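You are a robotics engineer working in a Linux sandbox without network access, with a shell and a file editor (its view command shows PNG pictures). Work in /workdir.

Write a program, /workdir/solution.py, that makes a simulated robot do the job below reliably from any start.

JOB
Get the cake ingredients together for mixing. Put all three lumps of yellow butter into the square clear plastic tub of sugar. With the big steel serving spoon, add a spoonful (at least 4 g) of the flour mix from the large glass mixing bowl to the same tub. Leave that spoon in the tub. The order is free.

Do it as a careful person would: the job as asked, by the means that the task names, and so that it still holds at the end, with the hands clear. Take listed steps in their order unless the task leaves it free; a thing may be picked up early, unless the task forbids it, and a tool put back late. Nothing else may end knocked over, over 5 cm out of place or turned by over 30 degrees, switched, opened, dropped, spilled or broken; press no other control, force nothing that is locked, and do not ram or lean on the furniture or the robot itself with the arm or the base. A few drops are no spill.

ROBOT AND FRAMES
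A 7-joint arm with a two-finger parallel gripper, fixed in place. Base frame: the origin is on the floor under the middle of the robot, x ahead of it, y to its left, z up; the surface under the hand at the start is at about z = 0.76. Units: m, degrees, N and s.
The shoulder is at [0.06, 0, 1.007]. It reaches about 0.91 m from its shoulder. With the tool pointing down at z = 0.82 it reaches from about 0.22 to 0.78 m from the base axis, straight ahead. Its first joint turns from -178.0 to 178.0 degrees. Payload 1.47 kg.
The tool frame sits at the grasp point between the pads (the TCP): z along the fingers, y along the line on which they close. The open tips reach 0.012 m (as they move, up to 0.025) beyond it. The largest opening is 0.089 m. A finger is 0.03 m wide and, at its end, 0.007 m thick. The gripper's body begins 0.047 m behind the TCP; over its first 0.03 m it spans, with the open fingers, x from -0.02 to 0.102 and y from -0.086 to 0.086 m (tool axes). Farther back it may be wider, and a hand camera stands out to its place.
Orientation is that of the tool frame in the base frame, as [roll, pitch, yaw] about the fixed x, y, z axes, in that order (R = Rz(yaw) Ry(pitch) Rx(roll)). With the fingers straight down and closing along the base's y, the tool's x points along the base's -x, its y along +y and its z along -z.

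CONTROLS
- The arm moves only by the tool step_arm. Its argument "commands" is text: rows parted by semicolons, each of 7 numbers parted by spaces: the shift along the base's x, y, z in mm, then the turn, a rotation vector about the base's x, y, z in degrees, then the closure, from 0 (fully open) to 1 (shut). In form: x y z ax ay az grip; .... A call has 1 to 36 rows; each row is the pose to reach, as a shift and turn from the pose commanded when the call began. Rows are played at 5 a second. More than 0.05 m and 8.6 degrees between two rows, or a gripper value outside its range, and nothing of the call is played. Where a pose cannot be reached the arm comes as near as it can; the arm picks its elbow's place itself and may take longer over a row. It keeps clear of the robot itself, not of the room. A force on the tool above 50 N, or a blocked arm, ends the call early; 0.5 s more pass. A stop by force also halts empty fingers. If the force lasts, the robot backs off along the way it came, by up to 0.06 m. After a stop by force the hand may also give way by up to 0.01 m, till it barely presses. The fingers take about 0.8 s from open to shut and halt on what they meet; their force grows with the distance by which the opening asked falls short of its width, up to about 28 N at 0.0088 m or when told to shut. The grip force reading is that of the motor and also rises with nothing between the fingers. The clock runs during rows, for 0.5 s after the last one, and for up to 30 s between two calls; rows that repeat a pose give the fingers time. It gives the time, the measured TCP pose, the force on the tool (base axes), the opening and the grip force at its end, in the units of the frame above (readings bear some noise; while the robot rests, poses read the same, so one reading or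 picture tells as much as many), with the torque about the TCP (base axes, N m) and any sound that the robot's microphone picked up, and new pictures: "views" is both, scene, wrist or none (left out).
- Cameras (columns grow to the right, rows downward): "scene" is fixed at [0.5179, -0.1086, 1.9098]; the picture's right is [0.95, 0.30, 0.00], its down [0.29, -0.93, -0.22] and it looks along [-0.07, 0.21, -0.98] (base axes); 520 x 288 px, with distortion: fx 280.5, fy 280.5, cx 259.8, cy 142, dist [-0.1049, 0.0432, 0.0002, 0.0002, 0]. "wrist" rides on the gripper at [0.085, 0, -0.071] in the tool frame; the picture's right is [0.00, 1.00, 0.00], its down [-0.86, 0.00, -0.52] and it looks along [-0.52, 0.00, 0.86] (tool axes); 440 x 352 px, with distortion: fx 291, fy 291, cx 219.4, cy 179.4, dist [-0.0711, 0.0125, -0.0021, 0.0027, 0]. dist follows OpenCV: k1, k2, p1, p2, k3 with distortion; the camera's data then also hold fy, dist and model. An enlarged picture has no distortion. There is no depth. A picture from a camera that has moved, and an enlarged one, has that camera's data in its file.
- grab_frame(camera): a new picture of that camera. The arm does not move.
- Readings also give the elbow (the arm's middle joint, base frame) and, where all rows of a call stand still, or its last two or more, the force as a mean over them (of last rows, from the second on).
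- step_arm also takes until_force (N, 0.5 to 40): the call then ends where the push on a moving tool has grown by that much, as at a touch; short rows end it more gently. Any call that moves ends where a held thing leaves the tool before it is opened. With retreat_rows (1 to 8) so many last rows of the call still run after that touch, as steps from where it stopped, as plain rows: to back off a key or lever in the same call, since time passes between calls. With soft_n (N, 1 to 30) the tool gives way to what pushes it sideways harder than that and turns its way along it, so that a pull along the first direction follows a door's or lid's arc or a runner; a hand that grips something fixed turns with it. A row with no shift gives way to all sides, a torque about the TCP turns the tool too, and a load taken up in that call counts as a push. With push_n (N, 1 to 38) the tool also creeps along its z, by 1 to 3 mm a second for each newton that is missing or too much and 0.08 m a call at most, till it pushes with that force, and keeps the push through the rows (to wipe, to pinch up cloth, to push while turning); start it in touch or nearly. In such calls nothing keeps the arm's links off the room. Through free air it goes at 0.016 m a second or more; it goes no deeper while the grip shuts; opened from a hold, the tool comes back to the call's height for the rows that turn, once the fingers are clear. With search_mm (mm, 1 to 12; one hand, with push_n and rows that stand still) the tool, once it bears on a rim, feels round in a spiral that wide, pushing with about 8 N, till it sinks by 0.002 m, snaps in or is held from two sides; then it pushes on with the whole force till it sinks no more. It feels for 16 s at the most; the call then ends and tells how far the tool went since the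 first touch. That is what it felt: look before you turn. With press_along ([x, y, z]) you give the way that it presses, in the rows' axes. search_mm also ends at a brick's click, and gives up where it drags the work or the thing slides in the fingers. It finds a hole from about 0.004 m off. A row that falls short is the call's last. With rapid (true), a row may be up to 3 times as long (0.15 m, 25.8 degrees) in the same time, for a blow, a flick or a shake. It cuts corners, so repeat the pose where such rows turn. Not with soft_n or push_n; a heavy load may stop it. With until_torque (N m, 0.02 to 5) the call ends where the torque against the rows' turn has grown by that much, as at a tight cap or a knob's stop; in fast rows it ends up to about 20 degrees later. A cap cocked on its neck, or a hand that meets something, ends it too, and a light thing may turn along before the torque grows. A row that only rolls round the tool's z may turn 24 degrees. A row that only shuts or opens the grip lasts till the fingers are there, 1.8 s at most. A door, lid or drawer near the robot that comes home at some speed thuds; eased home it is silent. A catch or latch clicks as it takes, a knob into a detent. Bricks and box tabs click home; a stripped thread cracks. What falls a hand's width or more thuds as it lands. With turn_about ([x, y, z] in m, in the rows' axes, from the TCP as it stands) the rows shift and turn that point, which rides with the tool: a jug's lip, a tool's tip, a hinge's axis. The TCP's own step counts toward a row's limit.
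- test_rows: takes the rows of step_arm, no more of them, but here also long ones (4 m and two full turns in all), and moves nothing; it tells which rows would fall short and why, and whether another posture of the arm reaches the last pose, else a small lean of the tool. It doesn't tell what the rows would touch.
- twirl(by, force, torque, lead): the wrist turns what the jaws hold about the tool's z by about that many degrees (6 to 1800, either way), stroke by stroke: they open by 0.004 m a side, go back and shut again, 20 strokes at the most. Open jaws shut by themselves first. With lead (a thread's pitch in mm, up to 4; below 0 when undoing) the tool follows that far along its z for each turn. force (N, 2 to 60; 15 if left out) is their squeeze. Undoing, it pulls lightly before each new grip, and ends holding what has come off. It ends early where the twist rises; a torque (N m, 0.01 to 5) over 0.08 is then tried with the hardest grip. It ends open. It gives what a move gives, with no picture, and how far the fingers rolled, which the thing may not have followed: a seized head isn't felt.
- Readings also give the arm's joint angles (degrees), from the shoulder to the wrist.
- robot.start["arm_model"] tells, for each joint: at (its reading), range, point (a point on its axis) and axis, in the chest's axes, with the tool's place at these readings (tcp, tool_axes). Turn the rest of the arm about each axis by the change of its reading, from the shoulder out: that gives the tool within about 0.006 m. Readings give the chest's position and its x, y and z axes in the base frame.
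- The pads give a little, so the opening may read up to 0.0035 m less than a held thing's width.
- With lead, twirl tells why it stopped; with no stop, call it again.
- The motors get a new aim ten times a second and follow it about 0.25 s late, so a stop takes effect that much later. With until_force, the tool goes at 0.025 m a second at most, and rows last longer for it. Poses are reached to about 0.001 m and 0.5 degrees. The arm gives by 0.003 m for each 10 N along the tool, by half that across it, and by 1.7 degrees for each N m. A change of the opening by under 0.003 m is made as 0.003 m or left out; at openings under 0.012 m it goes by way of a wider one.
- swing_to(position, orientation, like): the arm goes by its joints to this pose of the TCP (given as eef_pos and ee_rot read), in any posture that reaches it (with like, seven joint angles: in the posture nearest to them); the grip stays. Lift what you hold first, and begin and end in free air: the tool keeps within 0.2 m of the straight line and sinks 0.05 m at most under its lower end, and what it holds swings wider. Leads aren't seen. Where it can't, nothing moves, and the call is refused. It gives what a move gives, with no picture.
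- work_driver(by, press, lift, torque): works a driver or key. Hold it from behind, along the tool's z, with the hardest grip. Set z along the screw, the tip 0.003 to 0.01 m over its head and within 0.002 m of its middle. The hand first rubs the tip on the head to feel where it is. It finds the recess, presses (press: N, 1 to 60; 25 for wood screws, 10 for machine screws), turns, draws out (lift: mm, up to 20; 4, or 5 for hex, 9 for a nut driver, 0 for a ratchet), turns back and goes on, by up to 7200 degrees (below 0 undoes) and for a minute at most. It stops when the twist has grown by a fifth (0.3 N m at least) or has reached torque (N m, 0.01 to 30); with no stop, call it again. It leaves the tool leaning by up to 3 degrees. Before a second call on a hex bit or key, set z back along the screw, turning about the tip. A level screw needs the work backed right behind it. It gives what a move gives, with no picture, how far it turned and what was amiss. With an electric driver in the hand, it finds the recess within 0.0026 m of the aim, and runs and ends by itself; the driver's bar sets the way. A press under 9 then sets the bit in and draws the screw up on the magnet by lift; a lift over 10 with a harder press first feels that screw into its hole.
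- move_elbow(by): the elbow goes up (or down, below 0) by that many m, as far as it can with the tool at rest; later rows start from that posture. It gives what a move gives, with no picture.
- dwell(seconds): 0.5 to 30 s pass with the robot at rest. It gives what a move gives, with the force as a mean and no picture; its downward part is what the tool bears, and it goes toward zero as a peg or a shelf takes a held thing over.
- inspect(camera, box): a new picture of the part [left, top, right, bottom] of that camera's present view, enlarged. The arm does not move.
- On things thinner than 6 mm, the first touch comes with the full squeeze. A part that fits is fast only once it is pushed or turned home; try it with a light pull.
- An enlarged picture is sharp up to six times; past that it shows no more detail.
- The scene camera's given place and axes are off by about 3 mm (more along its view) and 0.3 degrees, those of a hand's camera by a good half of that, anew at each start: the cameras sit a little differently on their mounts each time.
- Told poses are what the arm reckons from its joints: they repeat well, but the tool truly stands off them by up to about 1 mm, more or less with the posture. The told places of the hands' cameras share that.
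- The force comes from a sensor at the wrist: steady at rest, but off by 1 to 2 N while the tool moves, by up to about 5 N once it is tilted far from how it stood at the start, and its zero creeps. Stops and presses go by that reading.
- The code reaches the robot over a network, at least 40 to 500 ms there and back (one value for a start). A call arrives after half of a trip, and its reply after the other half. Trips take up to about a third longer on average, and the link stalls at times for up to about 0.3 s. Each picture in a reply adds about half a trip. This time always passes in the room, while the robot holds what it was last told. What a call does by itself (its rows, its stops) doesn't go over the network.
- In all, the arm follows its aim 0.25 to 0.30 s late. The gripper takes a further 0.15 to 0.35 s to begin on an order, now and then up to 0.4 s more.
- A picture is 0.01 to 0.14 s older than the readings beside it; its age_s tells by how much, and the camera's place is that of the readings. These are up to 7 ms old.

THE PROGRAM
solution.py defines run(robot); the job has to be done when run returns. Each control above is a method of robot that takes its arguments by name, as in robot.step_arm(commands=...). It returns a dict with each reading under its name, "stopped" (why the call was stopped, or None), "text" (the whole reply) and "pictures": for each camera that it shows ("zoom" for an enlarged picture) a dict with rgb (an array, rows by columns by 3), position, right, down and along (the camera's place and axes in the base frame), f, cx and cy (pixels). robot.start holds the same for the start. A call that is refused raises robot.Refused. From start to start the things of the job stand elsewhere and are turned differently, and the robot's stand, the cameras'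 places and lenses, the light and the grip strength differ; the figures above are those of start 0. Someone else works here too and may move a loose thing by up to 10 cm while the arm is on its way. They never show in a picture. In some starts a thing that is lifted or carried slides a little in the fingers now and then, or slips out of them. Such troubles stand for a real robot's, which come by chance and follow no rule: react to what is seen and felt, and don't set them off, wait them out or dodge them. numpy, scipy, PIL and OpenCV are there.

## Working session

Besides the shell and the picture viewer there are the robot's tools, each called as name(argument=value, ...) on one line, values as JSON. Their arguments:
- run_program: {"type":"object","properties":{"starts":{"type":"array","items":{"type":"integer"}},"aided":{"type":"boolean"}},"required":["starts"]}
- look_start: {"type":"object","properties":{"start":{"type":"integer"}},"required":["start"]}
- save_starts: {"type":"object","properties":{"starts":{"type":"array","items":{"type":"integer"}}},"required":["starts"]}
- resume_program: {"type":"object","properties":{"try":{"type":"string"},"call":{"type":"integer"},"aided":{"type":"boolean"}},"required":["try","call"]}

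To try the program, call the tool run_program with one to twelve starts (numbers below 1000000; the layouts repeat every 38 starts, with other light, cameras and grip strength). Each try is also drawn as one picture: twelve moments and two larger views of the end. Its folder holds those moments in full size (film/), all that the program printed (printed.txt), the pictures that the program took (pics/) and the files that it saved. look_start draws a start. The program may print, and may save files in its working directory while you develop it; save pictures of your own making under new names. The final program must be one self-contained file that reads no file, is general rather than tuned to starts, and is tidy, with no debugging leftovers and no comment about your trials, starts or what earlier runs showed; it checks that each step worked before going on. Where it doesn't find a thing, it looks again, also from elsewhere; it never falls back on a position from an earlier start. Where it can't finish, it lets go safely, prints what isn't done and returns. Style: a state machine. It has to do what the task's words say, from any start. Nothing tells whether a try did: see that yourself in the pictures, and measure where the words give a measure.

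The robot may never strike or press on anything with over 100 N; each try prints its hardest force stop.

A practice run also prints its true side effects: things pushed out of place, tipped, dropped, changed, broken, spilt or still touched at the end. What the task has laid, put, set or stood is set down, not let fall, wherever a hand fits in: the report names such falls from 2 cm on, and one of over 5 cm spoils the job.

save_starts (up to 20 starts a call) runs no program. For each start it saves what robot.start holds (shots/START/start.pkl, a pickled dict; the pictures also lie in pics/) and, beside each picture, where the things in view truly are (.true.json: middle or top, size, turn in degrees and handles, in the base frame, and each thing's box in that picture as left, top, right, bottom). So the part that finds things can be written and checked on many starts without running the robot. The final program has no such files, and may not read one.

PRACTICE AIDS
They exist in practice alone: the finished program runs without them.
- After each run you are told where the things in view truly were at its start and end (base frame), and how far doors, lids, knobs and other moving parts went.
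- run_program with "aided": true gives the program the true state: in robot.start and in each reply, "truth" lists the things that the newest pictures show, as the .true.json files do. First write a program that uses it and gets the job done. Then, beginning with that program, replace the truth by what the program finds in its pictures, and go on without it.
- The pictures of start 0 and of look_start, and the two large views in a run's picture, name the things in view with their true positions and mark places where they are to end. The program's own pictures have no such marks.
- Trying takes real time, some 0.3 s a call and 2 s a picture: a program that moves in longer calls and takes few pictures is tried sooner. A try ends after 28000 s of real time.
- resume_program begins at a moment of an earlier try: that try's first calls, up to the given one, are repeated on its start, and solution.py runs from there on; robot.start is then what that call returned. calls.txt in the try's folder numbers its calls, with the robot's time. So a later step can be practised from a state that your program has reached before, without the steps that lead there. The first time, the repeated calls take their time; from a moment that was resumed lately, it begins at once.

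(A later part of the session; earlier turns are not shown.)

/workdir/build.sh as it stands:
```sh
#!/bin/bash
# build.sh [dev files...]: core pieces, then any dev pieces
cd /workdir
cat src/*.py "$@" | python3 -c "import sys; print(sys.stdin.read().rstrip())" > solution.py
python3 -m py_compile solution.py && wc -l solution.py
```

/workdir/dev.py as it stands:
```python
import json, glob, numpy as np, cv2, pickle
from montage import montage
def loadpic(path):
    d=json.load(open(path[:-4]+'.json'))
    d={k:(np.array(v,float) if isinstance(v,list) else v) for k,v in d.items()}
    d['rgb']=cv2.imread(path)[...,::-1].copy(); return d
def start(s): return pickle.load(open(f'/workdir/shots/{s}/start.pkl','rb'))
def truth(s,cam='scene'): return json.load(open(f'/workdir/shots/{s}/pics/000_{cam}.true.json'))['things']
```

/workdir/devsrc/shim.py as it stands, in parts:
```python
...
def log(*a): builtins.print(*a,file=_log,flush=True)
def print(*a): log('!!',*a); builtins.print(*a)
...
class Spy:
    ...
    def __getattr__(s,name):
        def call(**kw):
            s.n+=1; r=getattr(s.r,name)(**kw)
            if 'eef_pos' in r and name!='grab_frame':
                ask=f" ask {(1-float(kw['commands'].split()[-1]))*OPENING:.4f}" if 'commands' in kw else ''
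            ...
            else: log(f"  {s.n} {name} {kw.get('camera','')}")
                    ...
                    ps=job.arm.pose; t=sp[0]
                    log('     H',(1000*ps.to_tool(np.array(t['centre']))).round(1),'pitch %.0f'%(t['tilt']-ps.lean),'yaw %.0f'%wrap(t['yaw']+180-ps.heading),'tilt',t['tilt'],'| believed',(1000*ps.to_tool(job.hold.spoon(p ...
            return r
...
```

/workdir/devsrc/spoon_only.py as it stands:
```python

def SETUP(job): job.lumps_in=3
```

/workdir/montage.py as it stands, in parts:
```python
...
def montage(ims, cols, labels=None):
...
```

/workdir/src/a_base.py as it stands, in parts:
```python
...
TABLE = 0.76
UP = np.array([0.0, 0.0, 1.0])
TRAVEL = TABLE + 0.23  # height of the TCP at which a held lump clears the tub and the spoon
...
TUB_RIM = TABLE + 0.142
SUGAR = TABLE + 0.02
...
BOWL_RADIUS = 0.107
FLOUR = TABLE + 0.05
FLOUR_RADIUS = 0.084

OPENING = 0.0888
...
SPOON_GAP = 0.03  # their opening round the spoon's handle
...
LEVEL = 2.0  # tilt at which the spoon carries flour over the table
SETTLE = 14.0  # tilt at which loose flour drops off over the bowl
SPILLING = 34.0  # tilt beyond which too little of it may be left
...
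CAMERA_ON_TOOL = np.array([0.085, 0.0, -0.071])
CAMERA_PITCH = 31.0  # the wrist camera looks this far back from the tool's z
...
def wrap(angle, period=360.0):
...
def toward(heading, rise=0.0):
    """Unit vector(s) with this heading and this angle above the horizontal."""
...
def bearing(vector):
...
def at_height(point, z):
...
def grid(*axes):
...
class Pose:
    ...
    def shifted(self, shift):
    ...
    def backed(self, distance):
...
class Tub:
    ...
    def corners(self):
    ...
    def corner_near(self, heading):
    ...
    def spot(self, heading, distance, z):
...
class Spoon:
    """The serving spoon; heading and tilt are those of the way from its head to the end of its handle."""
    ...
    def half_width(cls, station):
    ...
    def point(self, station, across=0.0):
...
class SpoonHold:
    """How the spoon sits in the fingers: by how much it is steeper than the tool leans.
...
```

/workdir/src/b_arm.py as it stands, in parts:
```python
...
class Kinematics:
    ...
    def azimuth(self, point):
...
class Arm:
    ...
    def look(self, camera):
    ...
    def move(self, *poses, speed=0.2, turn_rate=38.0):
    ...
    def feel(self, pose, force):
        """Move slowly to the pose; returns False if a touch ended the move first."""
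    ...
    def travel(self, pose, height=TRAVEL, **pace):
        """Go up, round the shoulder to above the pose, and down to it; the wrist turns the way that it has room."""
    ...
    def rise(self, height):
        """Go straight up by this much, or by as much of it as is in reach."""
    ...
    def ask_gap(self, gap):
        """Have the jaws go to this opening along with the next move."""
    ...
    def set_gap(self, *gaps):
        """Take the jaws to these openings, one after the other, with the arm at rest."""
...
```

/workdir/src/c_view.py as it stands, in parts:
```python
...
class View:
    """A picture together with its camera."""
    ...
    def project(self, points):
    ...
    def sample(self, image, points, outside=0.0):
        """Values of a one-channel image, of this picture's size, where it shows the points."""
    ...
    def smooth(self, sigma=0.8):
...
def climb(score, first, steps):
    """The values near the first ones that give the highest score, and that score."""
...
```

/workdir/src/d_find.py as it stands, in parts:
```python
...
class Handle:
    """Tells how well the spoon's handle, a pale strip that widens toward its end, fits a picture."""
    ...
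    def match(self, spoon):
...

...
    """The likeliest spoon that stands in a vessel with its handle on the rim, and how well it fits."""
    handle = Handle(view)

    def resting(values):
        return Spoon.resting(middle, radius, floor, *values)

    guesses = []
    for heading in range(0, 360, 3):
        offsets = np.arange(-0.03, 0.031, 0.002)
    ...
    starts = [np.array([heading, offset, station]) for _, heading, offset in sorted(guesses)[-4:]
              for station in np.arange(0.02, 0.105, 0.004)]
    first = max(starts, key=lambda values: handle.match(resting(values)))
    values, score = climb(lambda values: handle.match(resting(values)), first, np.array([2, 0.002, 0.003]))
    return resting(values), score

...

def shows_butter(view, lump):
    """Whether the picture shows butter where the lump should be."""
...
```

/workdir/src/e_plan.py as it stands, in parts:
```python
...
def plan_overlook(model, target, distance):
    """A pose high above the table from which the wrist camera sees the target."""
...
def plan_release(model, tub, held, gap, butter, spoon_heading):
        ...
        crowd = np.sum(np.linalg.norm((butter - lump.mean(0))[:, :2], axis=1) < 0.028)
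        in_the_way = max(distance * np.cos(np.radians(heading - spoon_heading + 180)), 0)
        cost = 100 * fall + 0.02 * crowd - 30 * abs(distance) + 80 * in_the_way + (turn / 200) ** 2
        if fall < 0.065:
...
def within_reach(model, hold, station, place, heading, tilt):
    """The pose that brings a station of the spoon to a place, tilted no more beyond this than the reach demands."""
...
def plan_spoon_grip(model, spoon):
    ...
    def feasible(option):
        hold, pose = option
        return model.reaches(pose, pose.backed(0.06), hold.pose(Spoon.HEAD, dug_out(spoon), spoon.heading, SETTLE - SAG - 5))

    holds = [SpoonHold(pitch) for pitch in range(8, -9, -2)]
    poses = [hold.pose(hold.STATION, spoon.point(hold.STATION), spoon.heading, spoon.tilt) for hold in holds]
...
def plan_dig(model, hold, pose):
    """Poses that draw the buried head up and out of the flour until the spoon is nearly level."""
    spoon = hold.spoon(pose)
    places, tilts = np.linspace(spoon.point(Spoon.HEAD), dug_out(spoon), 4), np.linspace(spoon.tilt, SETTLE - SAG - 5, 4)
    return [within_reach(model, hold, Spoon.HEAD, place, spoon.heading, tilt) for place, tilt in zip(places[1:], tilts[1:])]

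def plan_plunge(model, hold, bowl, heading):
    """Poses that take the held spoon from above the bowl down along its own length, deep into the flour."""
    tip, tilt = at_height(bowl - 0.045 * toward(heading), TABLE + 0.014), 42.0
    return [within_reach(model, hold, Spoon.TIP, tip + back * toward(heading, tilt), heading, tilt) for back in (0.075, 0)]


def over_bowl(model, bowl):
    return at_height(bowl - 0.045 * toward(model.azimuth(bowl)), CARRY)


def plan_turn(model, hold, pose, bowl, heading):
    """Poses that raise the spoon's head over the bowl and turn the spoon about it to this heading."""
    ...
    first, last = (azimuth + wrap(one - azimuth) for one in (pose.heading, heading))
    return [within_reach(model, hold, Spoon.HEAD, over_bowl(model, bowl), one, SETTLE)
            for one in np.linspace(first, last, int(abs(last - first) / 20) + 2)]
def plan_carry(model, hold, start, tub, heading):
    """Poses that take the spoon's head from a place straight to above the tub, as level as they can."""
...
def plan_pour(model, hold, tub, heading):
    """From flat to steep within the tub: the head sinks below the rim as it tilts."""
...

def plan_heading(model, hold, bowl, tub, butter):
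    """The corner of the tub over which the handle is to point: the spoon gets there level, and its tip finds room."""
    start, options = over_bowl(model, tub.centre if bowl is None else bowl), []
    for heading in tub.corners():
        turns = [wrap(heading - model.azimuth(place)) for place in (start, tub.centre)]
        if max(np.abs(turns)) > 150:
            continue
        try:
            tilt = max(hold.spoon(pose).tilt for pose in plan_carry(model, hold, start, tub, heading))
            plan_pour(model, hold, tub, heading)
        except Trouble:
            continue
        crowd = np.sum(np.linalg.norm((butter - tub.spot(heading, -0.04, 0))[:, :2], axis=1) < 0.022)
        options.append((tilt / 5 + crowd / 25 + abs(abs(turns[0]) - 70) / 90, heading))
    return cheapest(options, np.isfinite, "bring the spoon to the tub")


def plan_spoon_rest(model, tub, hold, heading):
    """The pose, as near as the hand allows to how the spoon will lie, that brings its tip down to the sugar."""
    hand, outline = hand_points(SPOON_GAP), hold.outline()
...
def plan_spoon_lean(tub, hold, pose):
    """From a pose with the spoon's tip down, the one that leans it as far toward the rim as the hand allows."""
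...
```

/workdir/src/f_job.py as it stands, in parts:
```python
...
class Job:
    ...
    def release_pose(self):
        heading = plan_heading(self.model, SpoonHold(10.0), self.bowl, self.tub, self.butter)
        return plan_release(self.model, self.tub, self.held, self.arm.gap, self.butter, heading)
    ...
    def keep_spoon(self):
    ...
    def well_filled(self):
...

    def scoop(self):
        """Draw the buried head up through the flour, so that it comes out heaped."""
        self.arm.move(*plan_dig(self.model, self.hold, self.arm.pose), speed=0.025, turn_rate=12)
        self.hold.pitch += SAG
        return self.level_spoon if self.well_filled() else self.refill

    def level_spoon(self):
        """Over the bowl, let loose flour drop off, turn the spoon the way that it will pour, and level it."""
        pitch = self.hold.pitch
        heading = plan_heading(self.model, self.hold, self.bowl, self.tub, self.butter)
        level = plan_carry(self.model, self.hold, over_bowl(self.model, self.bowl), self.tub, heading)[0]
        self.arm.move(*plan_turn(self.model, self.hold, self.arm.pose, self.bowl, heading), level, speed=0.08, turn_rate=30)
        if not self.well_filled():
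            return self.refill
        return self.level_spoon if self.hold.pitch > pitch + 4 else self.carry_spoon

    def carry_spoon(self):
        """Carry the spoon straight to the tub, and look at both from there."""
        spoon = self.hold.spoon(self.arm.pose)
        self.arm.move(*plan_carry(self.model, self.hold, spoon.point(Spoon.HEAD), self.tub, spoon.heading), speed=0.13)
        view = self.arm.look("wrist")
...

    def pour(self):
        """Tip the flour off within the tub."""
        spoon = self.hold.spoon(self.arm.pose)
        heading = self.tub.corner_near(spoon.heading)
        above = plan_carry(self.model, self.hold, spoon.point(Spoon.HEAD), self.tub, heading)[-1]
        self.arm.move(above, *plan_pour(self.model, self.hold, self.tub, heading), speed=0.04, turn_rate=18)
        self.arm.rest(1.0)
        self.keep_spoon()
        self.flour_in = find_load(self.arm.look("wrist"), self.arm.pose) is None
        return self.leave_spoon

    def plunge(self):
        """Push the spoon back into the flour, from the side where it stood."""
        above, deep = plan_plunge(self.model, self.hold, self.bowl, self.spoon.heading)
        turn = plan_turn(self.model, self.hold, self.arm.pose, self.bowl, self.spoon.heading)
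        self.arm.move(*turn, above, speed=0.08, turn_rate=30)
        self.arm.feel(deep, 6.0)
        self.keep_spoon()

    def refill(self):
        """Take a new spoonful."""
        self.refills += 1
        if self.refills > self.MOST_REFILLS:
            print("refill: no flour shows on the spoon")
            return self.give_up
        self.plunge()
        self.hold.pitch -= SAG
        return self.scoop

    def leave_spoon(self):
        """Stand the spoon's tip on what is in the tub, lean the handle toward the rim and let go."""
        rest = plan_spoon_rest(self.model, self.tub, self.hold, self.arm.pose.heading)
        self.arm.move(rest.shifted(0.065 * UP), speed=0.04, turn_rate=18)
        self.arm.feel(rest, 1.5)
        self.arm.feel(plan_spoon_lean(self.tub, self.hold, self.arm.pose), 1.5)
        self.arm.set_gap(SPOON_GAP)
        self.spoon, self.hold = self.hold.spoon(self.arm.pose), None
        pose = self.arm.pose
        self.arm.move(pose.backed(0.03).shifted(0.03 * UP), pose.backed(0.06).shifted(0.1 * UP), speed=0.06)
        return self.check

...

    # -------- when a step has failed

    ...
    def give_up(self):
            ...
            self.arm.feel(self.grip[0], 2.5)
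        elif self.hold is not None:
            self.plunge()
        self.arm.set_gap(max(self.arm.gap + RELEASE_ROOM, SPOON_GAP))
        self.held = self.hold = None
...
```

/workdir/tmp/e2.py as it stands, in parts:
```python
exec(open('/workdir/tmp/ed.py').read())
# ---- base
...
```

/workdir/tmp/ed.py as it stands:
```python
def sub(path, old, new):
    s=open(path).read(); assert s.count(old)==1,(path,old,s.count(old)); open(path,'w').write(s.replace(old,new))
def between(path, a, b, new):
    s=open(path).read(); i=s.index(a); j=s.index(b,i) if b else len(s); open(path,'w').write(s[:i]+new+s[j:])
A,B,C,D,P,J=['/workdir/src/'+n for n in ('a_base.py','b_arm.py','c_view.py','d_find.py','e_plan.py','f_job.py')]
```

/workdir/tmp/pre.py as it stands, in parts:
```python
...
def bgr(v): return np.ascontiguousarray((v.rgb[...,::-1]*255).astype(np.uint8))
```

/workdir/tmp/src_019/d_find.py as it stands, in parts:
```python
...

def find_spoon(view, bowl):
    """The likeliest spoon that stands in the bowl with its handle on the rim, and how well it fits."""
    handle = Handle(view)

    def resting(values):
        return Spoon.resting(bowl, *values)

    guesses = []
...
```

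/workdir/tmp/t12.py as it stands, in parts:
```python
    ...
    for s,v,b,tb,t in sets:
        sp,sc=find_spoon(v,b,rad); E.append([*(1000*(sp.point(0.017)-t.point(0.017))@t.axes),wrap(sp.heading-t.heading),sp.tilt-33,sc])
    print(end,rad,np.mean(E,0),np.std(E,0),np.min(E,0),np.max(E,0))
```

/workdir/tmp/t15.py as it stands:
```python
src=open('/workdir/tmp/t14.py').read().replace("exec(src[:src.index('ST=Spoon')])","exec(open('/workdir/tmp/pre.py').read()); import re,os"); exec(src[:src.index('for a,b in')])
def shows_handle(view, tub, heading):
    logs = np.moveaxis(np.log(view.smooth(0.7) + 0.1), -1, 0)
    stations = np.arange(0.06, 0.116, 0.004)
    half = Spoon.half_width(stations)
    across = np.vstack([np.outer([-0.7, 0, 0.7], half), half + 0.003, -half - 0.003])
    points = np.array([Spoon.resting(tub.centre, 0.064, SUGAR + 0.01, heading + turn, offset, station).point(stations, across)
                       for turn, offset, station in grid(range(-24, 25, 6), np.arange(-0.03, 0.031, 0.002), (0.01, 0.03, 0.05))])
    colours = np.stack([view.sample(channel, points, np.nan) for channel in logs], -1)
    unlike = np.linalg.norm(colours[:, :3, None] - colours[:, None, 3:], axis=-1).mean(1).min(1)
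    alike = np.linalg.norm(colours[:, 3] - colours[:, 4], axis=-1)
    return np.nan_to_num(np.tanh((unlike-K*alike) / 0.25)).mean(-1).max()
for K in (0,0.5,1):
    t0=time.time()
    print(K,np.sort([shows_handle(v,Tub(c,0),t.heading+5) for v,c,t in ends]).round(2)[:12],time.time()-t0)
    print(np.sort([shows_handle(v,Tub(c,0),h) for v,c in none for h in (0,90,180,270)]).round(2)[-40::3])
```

```bash
cd /workdir && cat > tmp/e3.py <<'EOF'
exec(open('/workdir/tmp/ed.py').read())
sub(A,'''SAG = 2.0  # by about so much the spoon swivels in the fingers as it is drawn out of the flour
''','')
sub(A,'''SETTLE = 14.0  # tilt at which loose flour drops off over the bowl
''','''SCOOPED = 5.0  # its tilt as it comes out of the flour
SETTLE = 14.0  # tilt at which loose flour drops off over the bowl
''')
sub(A,'''FLOUR_RADIUS = 0.084
''','')
sub(P,'''spoon.heading, SETTLE - SAG - 5))''','''spoon.heading, SCOOPED))''')
sub(P,'''np.linspace(spoon.tilt, SETTLE - SAG - 5, 4)''','''np.linspace(spoon.tilt, SCOOPED, 4)''')
sub(P,'range(8, -9, -2)','range(6, -9, -2)')
sub(P,'''def plan_turn(model, hold, pose, bowl, heading):''','''def plan_turn(model, hold, pose, bowl, heading, tilt=SETTLE):''')
sub(P,'''over_bowl(model, bowl), one, SETTLE)''','''over_bowl(model, bowl), one, tilt)''')
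between(P,'def plan_heading','def plan_spoon_rest','''def plan_heading(model, hold, bowl, tub, butter):
    """The corner of the tub over which the handle is to point, so that the spoon gets there as level as it can
    and its tip finds room; None if the flour can't be brought there."""
    start, options = over_bowl(model, tub.centre if bowl is None else bowl), []
    for heading in tub.corners():
        turns = [wrap(heading - model.azimuth(place)) for place in (start, tub.centre)]
        if max(np.abs(turns)) > 150:
            continue
        try:
            tilt = max(hold.spoon(pose).tilt for pose in plan_carry(model, hold, start, tub, heading))
            plan_pour(model, hold, tub, heading)
        except Trouble:
            continue
        crowd = np.sum(np.linalg.norm((butter - tub.spot(heading, -0.04, 0))[:, :2], axis=1) < 0.022)
        options.append((tilt / 5 + crowd / 25 + abs(abs(turns[0]) - 70) / 90, heading))
    return min(options)[1] if options else None


''')
sub(P,'''        in_the_way = max(distance * np.cos(np.radians(heading - spoon_heading + 180)), 0)
''','''        in_the_way = 0 if spoon_heading is None else max(-distance * toward(heading) @ toward(spoon_heading), 0)
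''')
sub(D,'''def find_spoon(view, middle, radius=BOWL_RADIUS - 0.006, floor=TABLE + 0.006):
    """The likeliest spoon that stands in a vessel with its handle on the rim, and how well it fits."""
    handle = Handle(view)

    def resting(values):
        return Spoon.resting(middle, radius, floor, *values)
''','''def find_spoon(view, bowl):
    """The likeliest spoon that stands in the bowl with its handle on the rim, and how well it fits."""
    handle = Handle(view)

    def resting(values):
        return Spoon.resting(bowl, BOWL_RADIUS - 0.006, TABLE + 0.006, *values)
''')
sub(D,'''def shows_butter(view, lump):''','''def shows_handle(view, tub, heading):
    """Whether a strip as wide as the handle, and unlike what lies on both sides, stands out of the tub this way."""
    stations = np.arange(0.06, 0.116, 0.004)
    half = Spoon.half_width(stations)
    across = np.vstack([np.outer([-0.7, 0, 0.7], half), half + 0.003, -half - 0.003])
    guesses = grid(heading + np.arange(-24, 25, 6), np.arange(-0.03, 0.031, 0.002), (0.01, 0.03, 0.05))
    points = np.array([Spoon.resting(tub.centre, 0.064, SUGAR + 0.01, *guess).point(stations, across) for guess in guesses])
    colours = np.stack([view.sample(channel, points, np.nan) for channel in np.log(view.smooth(0.7) + 0.1).transpose(2, 0, 1)], -1)
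    from_sides = np.linalg.norm(colours[:, :3, None] - colours[:, None, 3:], axis=-1).mean(1).min(1)
    between_sides = np.linalg.norm(colours[:, 3] - colours[:, 4], axis=-1)
    return np.nan_to_num(np.tanh((from_sides - 0.5 * between_sides) / 0.25)).mean(-1).max() > 0.6


def shows_butter(view, lump):''')
sub(J,'SpoonHold(10.0)','SpoonHold(8.0)')
between(J,'    def scoop(self):','    def carry_spoon(self):','''    def scoop(self):
        """Draw the buried head up through the flour, so that it comes out heaped."""
        self.arm.move(*plan_dig(self.model, self.hold, self.arm.pose), speed=0.025, turn_rate=12)
        return self.level_spoon if self.well_filled() else self.refill

    def level_spoon(self):
        """Over the bowl, let loose flour drop off, turn the spoon the way that it will pour, and level it."""
        hold = self.hold
        heading = plan_heading(self.model, hold, self.bowl, self.tub, self.butter)
        if heading is None:
            return self.refill
        carry = plan_carry(self.model, hold, over_bowl(self.model, self.bowl), self.tub, heading)
        settle = max(SETTLE, *(hold.spoon(pose).tilt + 5 for pose in carry))
        turn = plan_turn(self.model, hold, self.arm.pose, self.bowl, heading, settle)
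        self.arm.move(*turn, carry[0], speed=0.08, turn_rate=30)
        if not self.well_filled():
            return self.refill
        return self.level_spoon if self.hold.pitch > hold.pitch + 4 else self.carry_spoon

''')
between(J,'    def pour(self):','    # -------- when a step','''    def pour(self):
        """Tip the flour off within the tub, and once more if it clings."""
        spoon = self.hold.spoon(self.arm.pose)
        heading = self.tub.corner_near(spoon.heading)
        above = plan_carry(self.model, self.hold, spoon.point(Spoon.HEAD), self.tub, heading)[-1]
        tipping = plan_pour(self.model, self.hold, self.tub, heading)
        for poses, turn_rate in (([above, *tipping], 18), (tipping[-2:], 40)):
            self.arm.move(*poses, speed=0.04, turn_rate=turn_rate)
            self.arm.rest(1.0)
            self.keep_spoon()
            self.flour_in = find_load(self.arm.look("wrist"), self.arm.pose) is None
            if self.flour_in:
                break
        return self.leave_spoon

    def let_go_of_spoon(self):
        self.arm.set_gap(SPOON_GAP)
        self.spoon, self.hold = self.hold.spoon(self.arm.pose), None
        self.arm.move(self.arm.pose.backed(0.03).shifted(0.02 * UP), speed=0.06)
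        self.arm.rise(0.09)

    def put_spoon_back(self, heading):
        """Push the spoon deep into the flour, with its handle this way, and lean it on the bowl's rim."""
        plunge = plan_plunge(self.model, self.hold, self.bowl, heading)
        turn = plan_turn(self.model, self.hold, self.arm.pose, self.bowl, heading)
        self.arm.move(*turn, plunge[0], speed=0.08, turn_rate=30)
        for pose in plunge[1:]:
            self.arm.feel(pose, 4.0)
        self.let_go_of_spoon()

    def refill(self):
        """Stand the spoon in a fresh part of the flour, to take it anew."""
        self.refills += 1
        if self.refills > self.MOST_REFILLS:
            print("refill: no spoonful of flour could be brought to the tub")
            return self.give_up
        self.put_spoon_back(self.model.azimuth(self.bowl) + (-65, 65, 0)[self.refills % 3])
        return self.size_up_spoon

    def leave_spoon(self):
        """Stand the spoon's tip on what is in the tub, lean the handle toward the rim and let go."""
        rest = plan_spoon_rest(self.model, self.tub, self.hold, self.arm.pose.heading)
        self.arm.move(rest.shifted(0.065 * UP), speed=0.04, turn_rate=18)
        self.arm.feel(rest, 1.5)
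        self.arm.feel(plan_spoon_lean(self.tub, self.hold, self.arm.pose), 1.5)
        self.let_go_of_spoon()
        return self.check

    def check(self):
        """With the hand clear, see that the spoon has stayed in the tub."""
        self.arm.ask_gap(OPENING)
        for distance, sideways in ((0.32, 0.0), (0.36, 0.06), (0.36, -0.06)):
            place = self.tub.spot(self.model.azimuth(self.tub.centre) + 90, sideways, TUB_RIM)
            self.arm.travel(plan_overlook(self.model, place, distance), TRAVEL + 0.08)
            self.spoon_in = shows_handle(self.arm.look("wrist"), self.tub, self.spoon.heading)
            if self.spoon_in:
                break
        return None

''')
sub(J,'''        elif self.hold is not None:
            self.plunge()
''','''        elif self.hold is not None:
            self.put_spoon_back(self.model.azimuth(self.bowl))
''')
between(P,'def plan_plunge','def over_bowl','''def plan_plunge(model, hold, bowl, heading):
    """Poses that take the held spoon from above the bowl down along its own length, deep into the flour,
    and lower its handle to the rim."""
    tip = at_height(bowl - 0.05 * toward(heading), TABLE + 0.012)
    return [within_reach(model, hold, Spoon.TIP, tip + back * toward(heading, tilt), heading, tilt)
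            for back, tilt in ((0.08, 42), (0, 42), (0, 35))]


''')
EOF
python3 tmp/e3.py; grep -n "SAG\|plunge" src/*
cat > devsrc/force_refill.py <<'EOF'

_fl=find_load; _cnt=[0]
def find_load(view,pose):
    _cnt[0]+=1
    return None if _cnt[0] in FAILS else _fl(view,pose)
FAILS=(1,3)
EOF
./build.sh devsrc/shim.py devsrc/spoon_only.py devsrc/force_refill.py
```

```text
src/e_plan.py:105:def plan_plunge(model, hold, bowl, heading):
src/f_job.py:289:        plunge = plan_plunge(self.model, self.hold, self.bowl, heading)
src/f_job.py:291:        self.arm.move(*turn, plunge[0], speed=0.08, turn_rate=30)
src/f_job.py:292:        for pose in plunge[1:]:
1507 solution.py
```

run_program(starts=[17,34], aided=true)

```text
start 17: the program ran to its end; ended at 150 s after 65 calls; force stops 0; side effects: none; picture: runs/022_start17/film.png
truly, at the start (base frame, m): butter piece middle [0.341, 0.314, 0.784], turned -88.0 degrees; clear plastic tub middle [0.579, 0.17, 0.831], turned -65.0 degrees; butter piece middle [0.553, 0.472, 0.789], turned -165.0 degrees; butter piece middle [0.656, 0.386, 0.782], turned 165.0 degrees; steel serving spoon middle [0.702, -0.06, 0.833], turned -173.0 degrees; large glass mixing bowl middle [0.654, -0.067, 0.813], turned -90.0 degrees
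truly, at the end (base frame, m): butter piece middle [0.341, 0.314, 0.784], turned -88.0 degrees; clear plastic tub middle [0.579, 0.17, 0.831], turned -65.0 degrees; butter piece middle [0.553, 0.472, 0.789], turned -165.0 degrees; butter piece middle [0.656, 0.386, 0.782], turned 165.0 degrees; steel serving spoon middle [0.59, 0.199, 0.859], turned -107.0 degrees; large glass mixing bowl middle [0.654, -0.067, 0.813], turned -90.0 degrees; salt mill plunger middle [0.718, 0.35, 0.878], slid to -0.0 (shut 0.0, open 0.016); baking powder lid middle [0.794, 0.002, 0.857], turned -105.0 degrees; steel salt mill middle [0.718, 0.35, 0.812], turned -90.0 degrees; strawberry middle [0.776, 0.26, 0.781], turned 8.0 degrees; strawberry middle [0.797, 0.228, 0.78], turned -134.0 degrees; strawberry middle [0.817, 0.214, 0.788], turned -168.0 degrees; strawberry middle [0.794, 0.278, 0.784], turned 71.0 degrees; strawberry middle [0.807, 0.301, 0.797], turned -40.0 degrees; strawberry middle [0.814, 0.249, 0.784], turned -62.0 degrees; strawberry middle [0.78, 0.304, 0.781], turned 33.0 degrees
truly, parts that move: salt mill plunger slides from 0 (shut) to 16 (open) mm: -0 at the start, -0 to -0 on the way, -0 at the end
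Done: the butter, a spoonful of flour and the spoon are in the tub.

start 34: the program ran to its end; ended at 152 s after 67 calls; force stops 0; side effects: none; picture: runs/022_start34/film.png
truly, at the start (base frame, m): butter piece middle [0.598, 0.402, 0.784], turned -29.0 degrees; clear plastic tub middle [0.678, 0.144, 0.831], turned 112.0 degrees; butter piece middle [0.602, 0.478, 0.789], turned 23.0 degrees; butter piece middle [0.596, 0.299, 0.782], turned 64.0 degrees; steel serving spoon middle [0.752, -0.06, 0.833], turned -173.0 degrees; large glass mixing bowl middle [0.704, -0.067, 0.813], turned -90.0 degrees
truly, at the end (base frame, m): butter piece middle [0.598, 0.402, 0.784], turned -29.0 degrees; clear plastic tub middle [0.678, 0.144, 0.831], turned 112.0 degrees; butter piece middle [0.602, 0.478, 0.789], turned 23.0 degrees; butter piece middle [0.596, 0.299, 0.782], turned 64.0 degrees; steel serving spoon middle [0.689, 0.172, 0.863], turned -113.0 degrees; large glass mixing bowl middle [0.704, -0.067, 0.813], turned -91.0 degrees; salt mill plunger middle [0.768, 0.351, 0.878], slid to -0.0 (shut 0.0, open 0.016); baking powder lid middle [0.844, 0.002, 0.857], turned -105.0 degrees; steel salt mill middle [0.768, 0.351, 0.812], turned -90.0 degrees; white baking powder tub middle [0.844, 0.002, 0.81], turned -105.0 degrees; strawberry middle [0.826, 0.26, 0.781], turned 8.0 degrees; strawberry middle [0.867, 0.214, 0.788], turned -168.0 degrees; strawberry middle [0.847, 0.228, 0.78], turned -134.0 degrees; gold butter wrapper middle [0.848, 0.101, 0.788], turned -112.0 degrees; strawberry middle [0.898, 0.24, 0.804], turned -108.0 degrees; strawberry middle [0.864, 0.249, 0.784], turned -62.0 degrees
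truly, parts that move: salt mill plunger slides from 0 (shut) to 16 (open) mm: -0 at the start, -0 to -0 on the way, -0 at the end
grip_spoon: the fingers met something on their way round the handle
Done: the butter, a spoonful of flour and the spoon are in the tub.
```

```bash
cd /workdir && python3 tmp/show.py 022_start34 8 52 | sed 's/ rot\[[^,]*,/ rot[/; s/| believed//' | cut -c1-170; python3 montage.py tmp/m.png 5 $(ls runs/022_start34/pics/*_wrist.png | sed -n 3,12p) $(ls runs/022_start17/pics/*_wrist.png | sed -n 3,12p)
```

```text
  8 grab_frame wrist
     T piece [0.598, 0.402, 0.784] y-29.0 t0 | tub [0.678, 0.144, 0.831] y112.0 t0 | piece [0.602, 0.478, 0.789] y23.0 t0 | piece [0.596, 0.299, 0.782] y64.0 t0 | spoon [
   -> (([ 0.706, -0.066,  0.866]), Spoon(([ 0.752, -0.057,  0.833]), h=5.863, tilt=33.574))
STATE grip_spoon
  9 t17.7 p[0.720, -0.060, 0.887] rot[ -27.7, 5.5] F[0.3, 0.8, 0.0] gap 0.029 sq 0.1 ask 0.030
  10 t20.6 p[0.743, -0.058, 0.843] rot[ -27.7, 5.5] F[0.2, 0.7, 0.0] gap 0.029 sq 0.1 ask 0.030
  11 t22.1 p[0.743, -0.058, 0.844] rot[ -27.7, 5.7] F[0.7, -0.3, 0.2] gap 0.008 sq 28.1 ask 0.000
   -> SpoonHold(pitch=6)
STATE scoop
  12 t25.8 p[0.739, -0.058, 0.888] rot[ 1.0, 5.6] F[-0.1, 0.1, -0.8] gap 0.008 sq 28.1 ask 0.000
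  13 grab_frame wrist
     T spoon [0.743, -0.059, 0.876] y-174.0 t11
     H [ 3.8  0.9 12.3] pitch 12 yaw 0 tilt 11  [ 2.7  0.  13.7] SpoonHold(pitch=6)
   -> SpoonHold(pitch=6)
STATE refill
  14 t31.7 p[0.752, 0.012, 0.916] rot[ -36.0, 58.9] F[0.1, -0.2, -0.1] gap 0.008 sq 28.0 ask 0.000
  15 t35.8 p[0.721, -0.039, 0.862] rot[ -35.9, 58.8] F[0.2, 0.6, 1.5] gap 0.008 sq 27.8 ask 0.000
  16 t37.4 p[0.726, -0.030, 0.852] rot[ -29.2, 58.8] F[-0.2, -0.1, 1.3] gap 0.008 sq 28.0 ask 0.000
  17 t38.9 p[0.726, -0.030, 0.852] rot[ -29.2, 58.8] F[0.3, -0.1, 0.6] gap 0.030 sq 0.1 ask 0.030
  18 t41.2 p[0.719, -0.042, 0.897] rot[ -29.2, 58.8] F[0.1, 0.0, 0.4] gap 0.030 sq 0.0 ask 0.030
  19 t43.6 p[0.719, -0.043, 0.988] rot[ -29.2, 58.8] F[0.2, -0.1, 0.4] gap 0.030 sq 0.0 ask 0.030
STATE size_up_spoon
  20 t46.8 p[0.727, -0.068, 1.064] rot[ -20.4, -6.0] F[0.2, 0.7, -0.2] gap 0.088 sq 0.0 ask 0.088
  21 grab_frame wrist
     T spoon [0.732, -0.02, 0.837] y-121.0 t32
   -> (([ 0.706, -0.066,  0.866]), Spoon(([0.748, 0.008, 0.848]), h=55.604, tilt=42.268))
STATE grip_spoon
  22 t50.8 p[0.725, -0.024, 0.897] rot[ -36.4, 55.0] F[0.2, -0.1, 0.6] gap 0.029 sq 0.0 ask 0.030
  23 t53.5 p[0.739, -0.005, 0.865] rot[ -36.4, 55.0] F[-0.2, -0.6, 0.6] gap 0.029 sq 0.1 ask 0.030 stopped in row 8: the force on the tool changed by as much as was asked
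!! grip_spoon: the fingers met something on their way round the handle
STATE recover
  24 dwell t55.2 p[0.739, -0.005, 0.865] rot[ -36.4, 55.0] F[0.12, -0.36, 0.45] M[-0.02, 0.05, 0.03] gap 0.029 sq 0.0
  25 t56.5 p[0.739, -0.006, 0.865] rot[ -36.4, 55.0] F[0.6, -2.0, 0.5] gap 0.040 sq 0.1 ask 0.040
  26 t58.7 p[0.739, -0.005, 0.935] rot[ -36.5, 55.4] F[0.2, 0.0, 0.4] gap 0.040 sq 0.1 ask 0.040
STATE survey
  27 t64.2 p[0.214, -0.389, 1.099] rot[ -10.2, -68.0] F[0.2, 0.5, -0.2] gap 0.040 sq 0.0 ask 0.040
  28 grab_frame scene
     T spoon [0.731, -0.02, 0.836] y-121.0 t32
   -> (Tub(([0.68 , 0.143, 0.902]), yaw=22.053), ([ 0.706, -0.066,  0.866]), None, 0)
STATE size_up_spoon
  30 t70.5 p[0.727, -0.068, 1.064] rot[ -19.8, -5.6] F[0.2, 0.5, 0.0] gap 0.088 sq 0.0 ask 0.088
  31 swing_to t71.8 p[0.727, -0.069, 1.064] rot[ -19.8, -5.7] F[0.4, 0.6, -0.1] gap 0.088 sq 0.0
  32 grab_frame wrist
   -> (([ 0.706, -0.066,  0.866]), Spoon(([ 0.734, -0.022,  0.834]), h=60.127, tilt=34.416))
STATE grip_spoon
  33 t76.0 p[0.717, -0.049, 0.889] rot[ -28.5, 59.9] F[0.3, 0.0, 0.6] gap 0.029 sq 0.0 ask 0.030
  34 t78.9 p[0.729, -0.028, 0.844] rot[ -28.5, 59.9] F[0.3, -0.2, 0.9] gap 0.029 sq 0.0 ask 0.030
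  35 t80.4 p[0.728, -0.028, 0.844] rot[ -28.4, 59.8] F[-0.2, 0.2, 0.6] gap 0.008 sq 27.8 ask 0.000
   -> SpoonHold(pitch=6)
STATE scoop
  36 t84.2 p[0.728, -0.031, 0.888] rot[ 0.9, 59.8] F[0.2, 0.0, -0.6] gap 0.008 sq 27.4 ask 0.000
  37 grab_frame wrist
     T spoon [0.729, -0.03, 0.878] y-120.0 t6
     H [ 2.6  0.1 10.3] pitch 7 yaw -0 tilt 6  [ 2.7  0.  13.7] SpoonHold(pitch=6)
   -> SpoonHold(pitch=4.0)
STATE level_spoon
  38 t88.3 p[0.694, 0.017, 0.974] rot[ 1.8, 66.7] F[0.1, 0.1, -0.6] gap 0.008 sq 27.6 ask 0.000
  39 grab_frame wrist
     T spoon [0.695, 0.019, 0.964] y-113.0 t5
     H [ 2.9 -0.1 10.2] pitch 7 yaw -0 tilt 5  [ 2.5  0.  13.2] SpoonHold(pitch=4.0)
   -> SpoonHold(pitch=4.0)
STATE refill
  40 t94.0 p[0.796, -0.074, 0.915] rot[ -38.2, -6.0] F[0.6, 0.8, -0.9] gap 0.008 sq 28.2 ask 0.000
  41 t98.1 p[0.737, -0.068, 0.862] rot[ -38.1, -6.0] F[0.8, 0.8, 0.3] gap 0.008 sq 27.9 ask 0.000
  42 t99.5 p[0.747, -0.070, 0.850] rot[ -31.1, -5.8] F[0.4, 0.9, 0.2] gap 0.008 sq 27.9 ask 0.000
  43 t100.8 p[0.747, -0.070, 0.850] rot[ -31.1, -5.8] F[0.4, 0.9, -0.1] gap 0.029 sq 0.1 ask 0.030
  44 t103.1 p[0.732, -0.068, 0.896] rot[ -31.1, -5.8] F[0.5, 1.1, -0.3] gap 0.029 sq 0.0 ask 0.030
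  45 t105.5 p[0.732, -0.068, 0.987] rot[ -31.1, -5.8] F[0.4, 1.1, -0.3] gap 0.029 sq 0.0 ask 0.030
STATE size_up_spoon
  46 t107.3 p[0.726, -0.067, 1.064] rot[ -20.3, -6.3] F[0.3, 0.7, -0.2] gap 0.088 sq 0.0 ask 0.088
  47 grab_frame wrist
     T spoon [0.756, -0.072, 0.838] y175.0 t31
   -> (([ 0.706, -0.065,  0.866]), Spoon(([ 0.757, -0.07 ,  0.834]), h=354.487, tilt=34.222))
STATE grip_spoon
  48 t110.2 p[0.724, -0.065, 0.888] rot[ -28.3, -5.7] F[0.4, 0.9, -0.2] gap 0.029 sq 0.1 ask 0.030
  49 t113.2 p[0.748, -0.068, 0.844] rot[ -28.3, -5.7] F[0.3, 0.8, -0.3] gap 0.029 sq 0.1 ask 0.030
  50 t114.6 p[0.748, -0.068, 0.844] rot[ -28.3, -5.7] F[0.4, 0.5, 0.0] gap 0.008 sq 28.0 ask 0.000
   -> SpoonHold(pitch=6)
STATE scoop
  51 t118.5 p[0.745, -0.068, 0.887] rot[ 0.9, -5.7] F[0.3, 0.0, -0.6] gap 0.008 sq 27.9 ask 0.000
  52 grab_frame wrist
     T spoon [0.749, -0.068, 0.877] y175.0 t5
     H [ 4.5 -1.1 11.2] pitch 6 yaw 1 tilt 5  [ 2.7 -0.  13.7] SpoonHold(pitch=6)
   -> SpoonHold(pitch=-0.5)
STATE level_spoon
```

View /workdir/tmp/m.png

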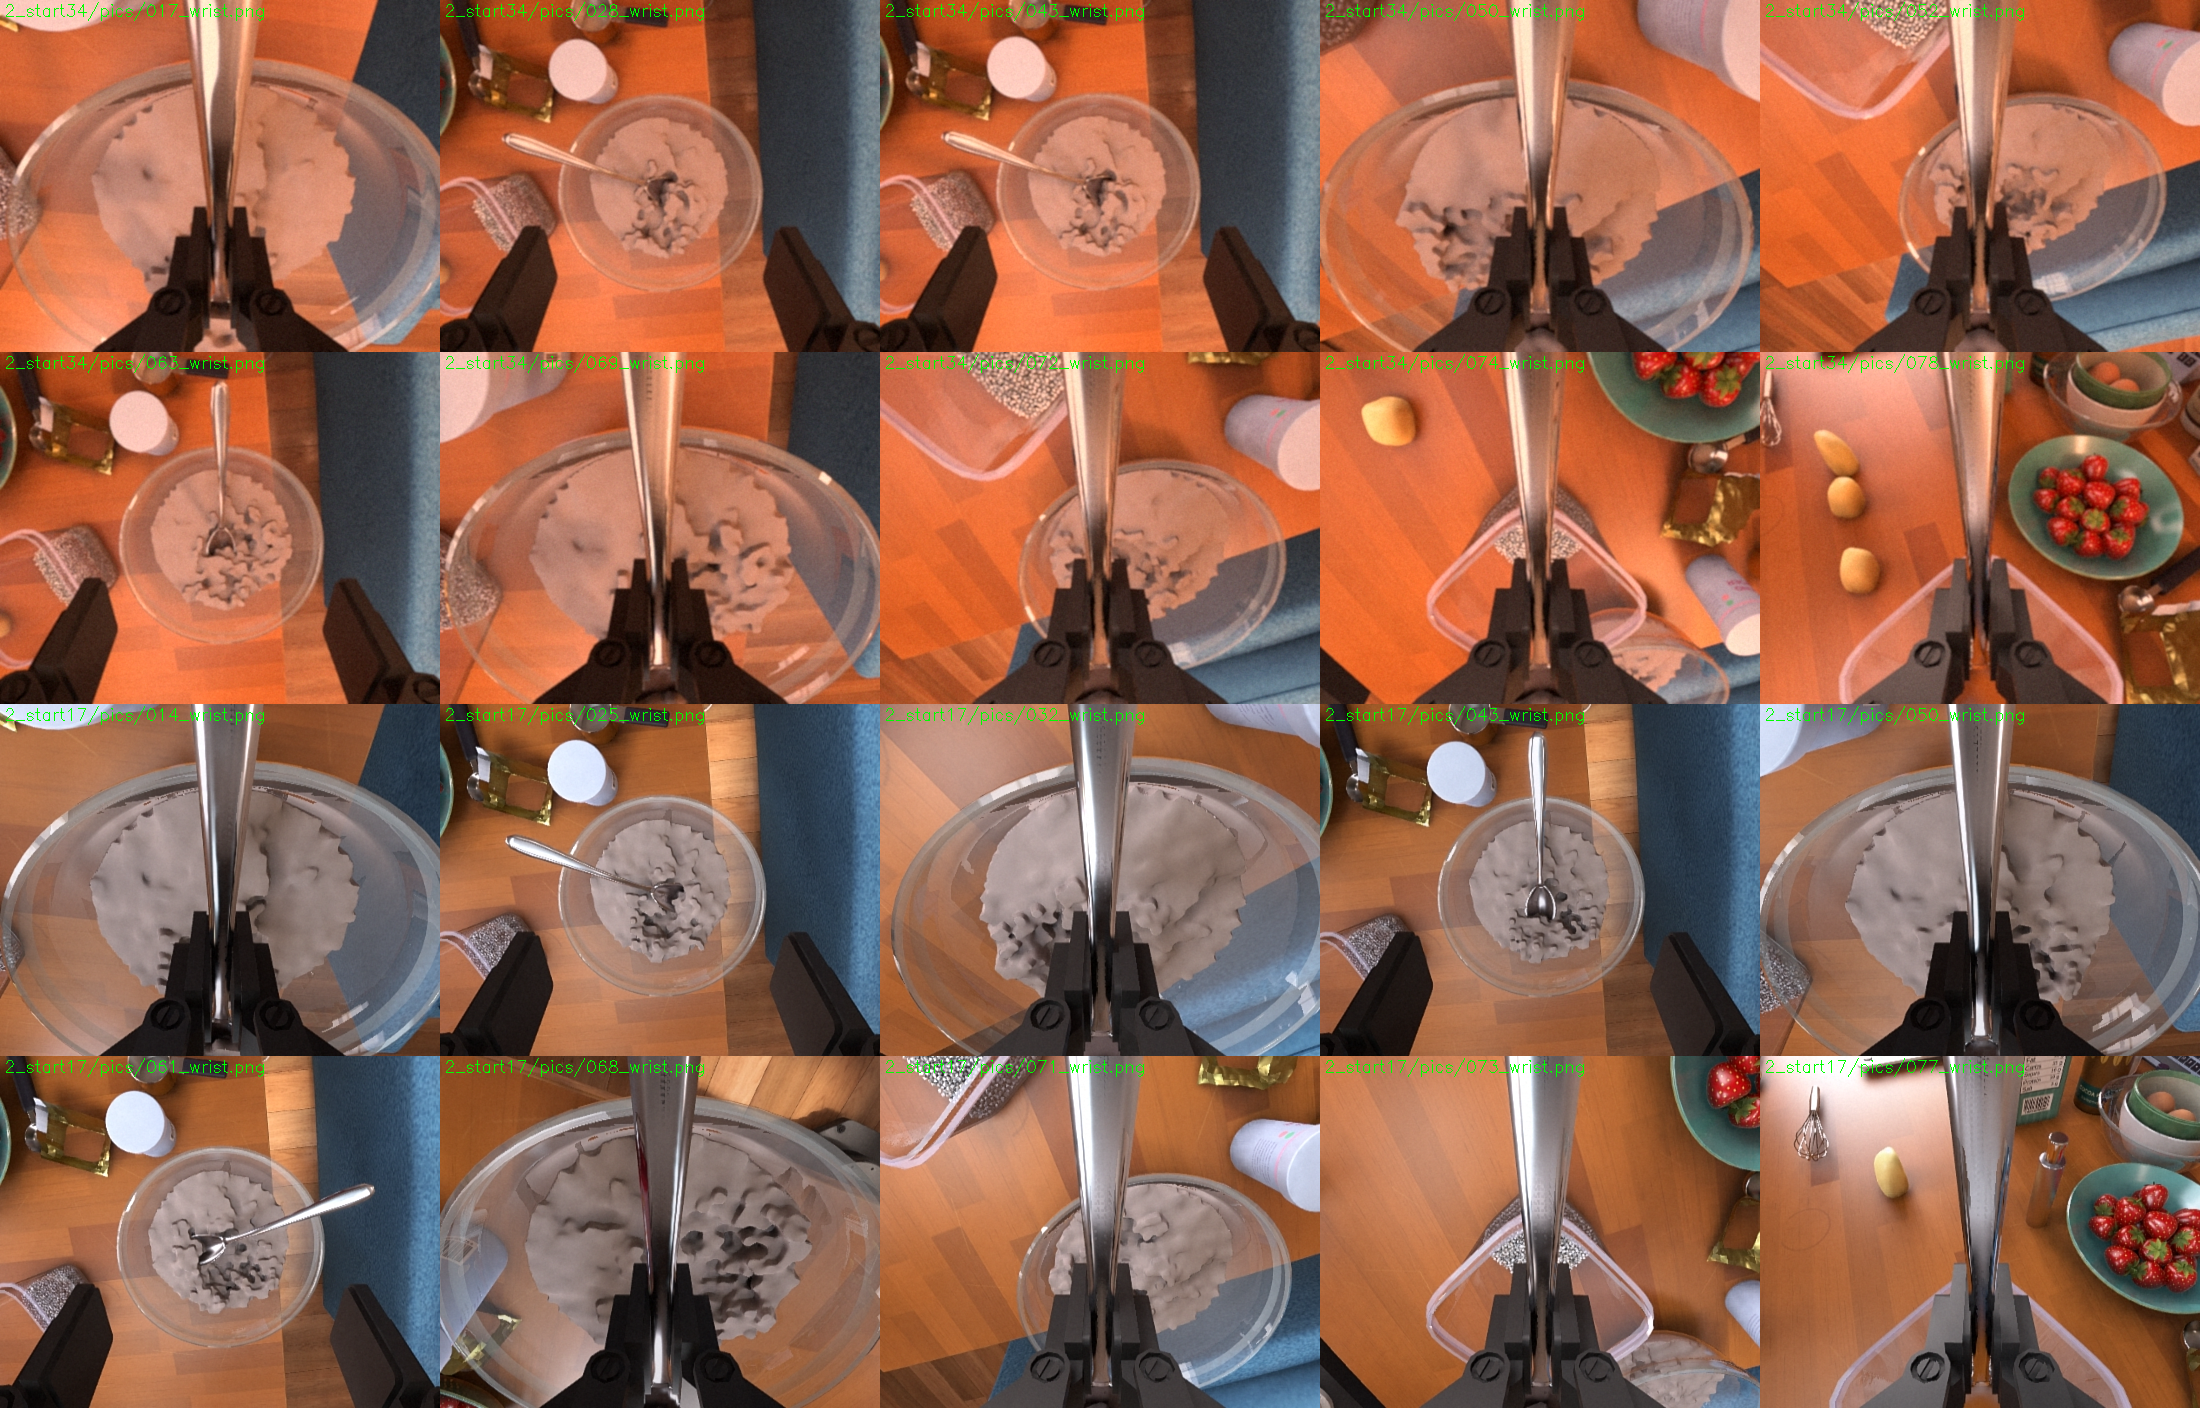

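```bash
cd /workdir && cat > tmp/endpics.py <<'EOF'
exec(open('/workdir/tmp/pre.py').read())
import os,re
ims=[];lab=[]
for pat in sys.argv[1:]:
  for d in sorted(glob.glob('/workdir/runs/'+pat)):
    s=int(d.split('start')[1]); t=[x for x in truth(s%38) if 'plastic tub' in x['name']][0]
    v=View(loadpic(sorted(glob.glob(d+'/pics/*_wrist.png'))[-1]))
    q=v.project(at_height(t['centre'],SUGAR+0.04)); h=62
    im=cv2.getRectSubPix(bgr(v),(2*h,2*h),tuple(q.tolist())); ims.append(cv2.resize(im,None,fx=2.5,fy=2.5,interpolation=cv2.INTER_CUBIC)); lab.append(d.split('/')[-1])
cv2.imwrite('tmp/m.png',montage(ims,6,lab))
EOF
python3 tmp/endpics.py '021*' '022*'
```

```text
(no output)
```

View /workdir/tmp/m.png

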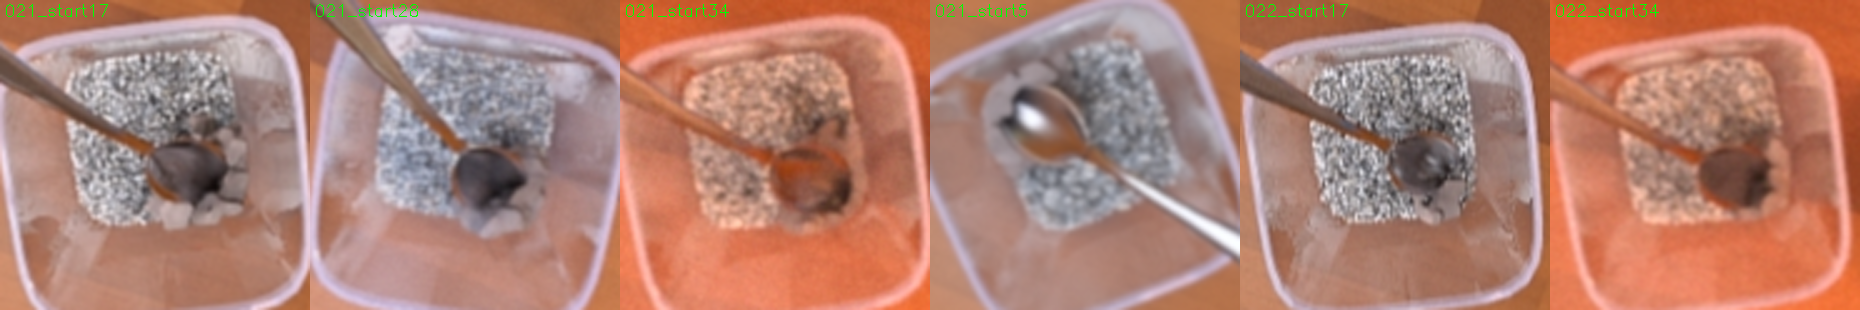

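```bash
cd /workdir && cat > tmp/e3.py <<'EOF'
exec(open('/workdir/tmp/ed.py').read())
between(P,'def plan_plunge','def over_bowl','''def plan_plunge(model, hold, bowl, heading):
    """Poses that take the held spoon's tip from above the bowl steeply into the flour, and push it on
    under the flour until the handle is down on the rim."""
    steps = ((0.02, 0.085, 52), (-0.012, 0.016, 52), (-0.056, 0.014, 34))
    return [within_reach(model, hold, Spoon.TIP, at_height(bowl + distance * toward(heading), TABLE + height), heading, tilt)
            for distance, height, tilt in steps]


''')
sub(J,'''        self.put_spoon_back(self.model.azimuth(self.bowl) + (-65, 65, 0)[self.refills % 3])
''','''        azimuth = self.model.azimuth(self.bowl)
        away = -np.sign(wrap(bearing(self.tub.centre - self.bowl) - azimuth))
        self.put_spoon_back(azimuth + away * (80 if self.refills % 2 else 10))
''')
sub(D,'np.arange(0.02, 0.105, 0.004)','np.arange(0.044, 0.105, 0.004)')
sub(D,'''    first = max(starts, key=lambda values: handle.match(resting(values)))
    values, score = climb(lambda values: handle.match(resting(values)), first, np.array([2, 0.002, 0.003]))
''','''    values, score = climb(fit, max(starts, key=fit), np.array([2, 0.002, 0.003]))
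''')
sub(D,'''    guesses = []
    for heading in range(0, 360, 3):''','''    def fit(values):
        return handle.match(resting(values)) - ((values[2] - 0.07) / 0.12) ** 2

    guesses = []
    for heading in range(0, 360, 3):''')
EOF
python3 tmp/e3.py; sed -i 's/find_spoon(v,b,rad)/find_spoon(v,b)/' tmp/t12.py; python3 tmp/t12.py; sed -i 's/FAILS=(1,3)/FAILS=(1,)/' devsrc/force_refill.py; ./build.sh devsrc/shim.py devsrc/spoon_only.py devsrc/force_refill.py
```

```text
24 bowl err [1.475 0.503] [1.818 1.225]
0.1255 0.101 [ 1.016  2.067 -0.312 -0.855  0.712  0.718] [1.178 1.386 0.821 0.445 0.192 0.038] [-1.356 -1.203 -1.978 -1.639  0.33   0.61 ] [2.903 5.276 1.007 0.208 1.087 0.801]
1511 solution.py
```

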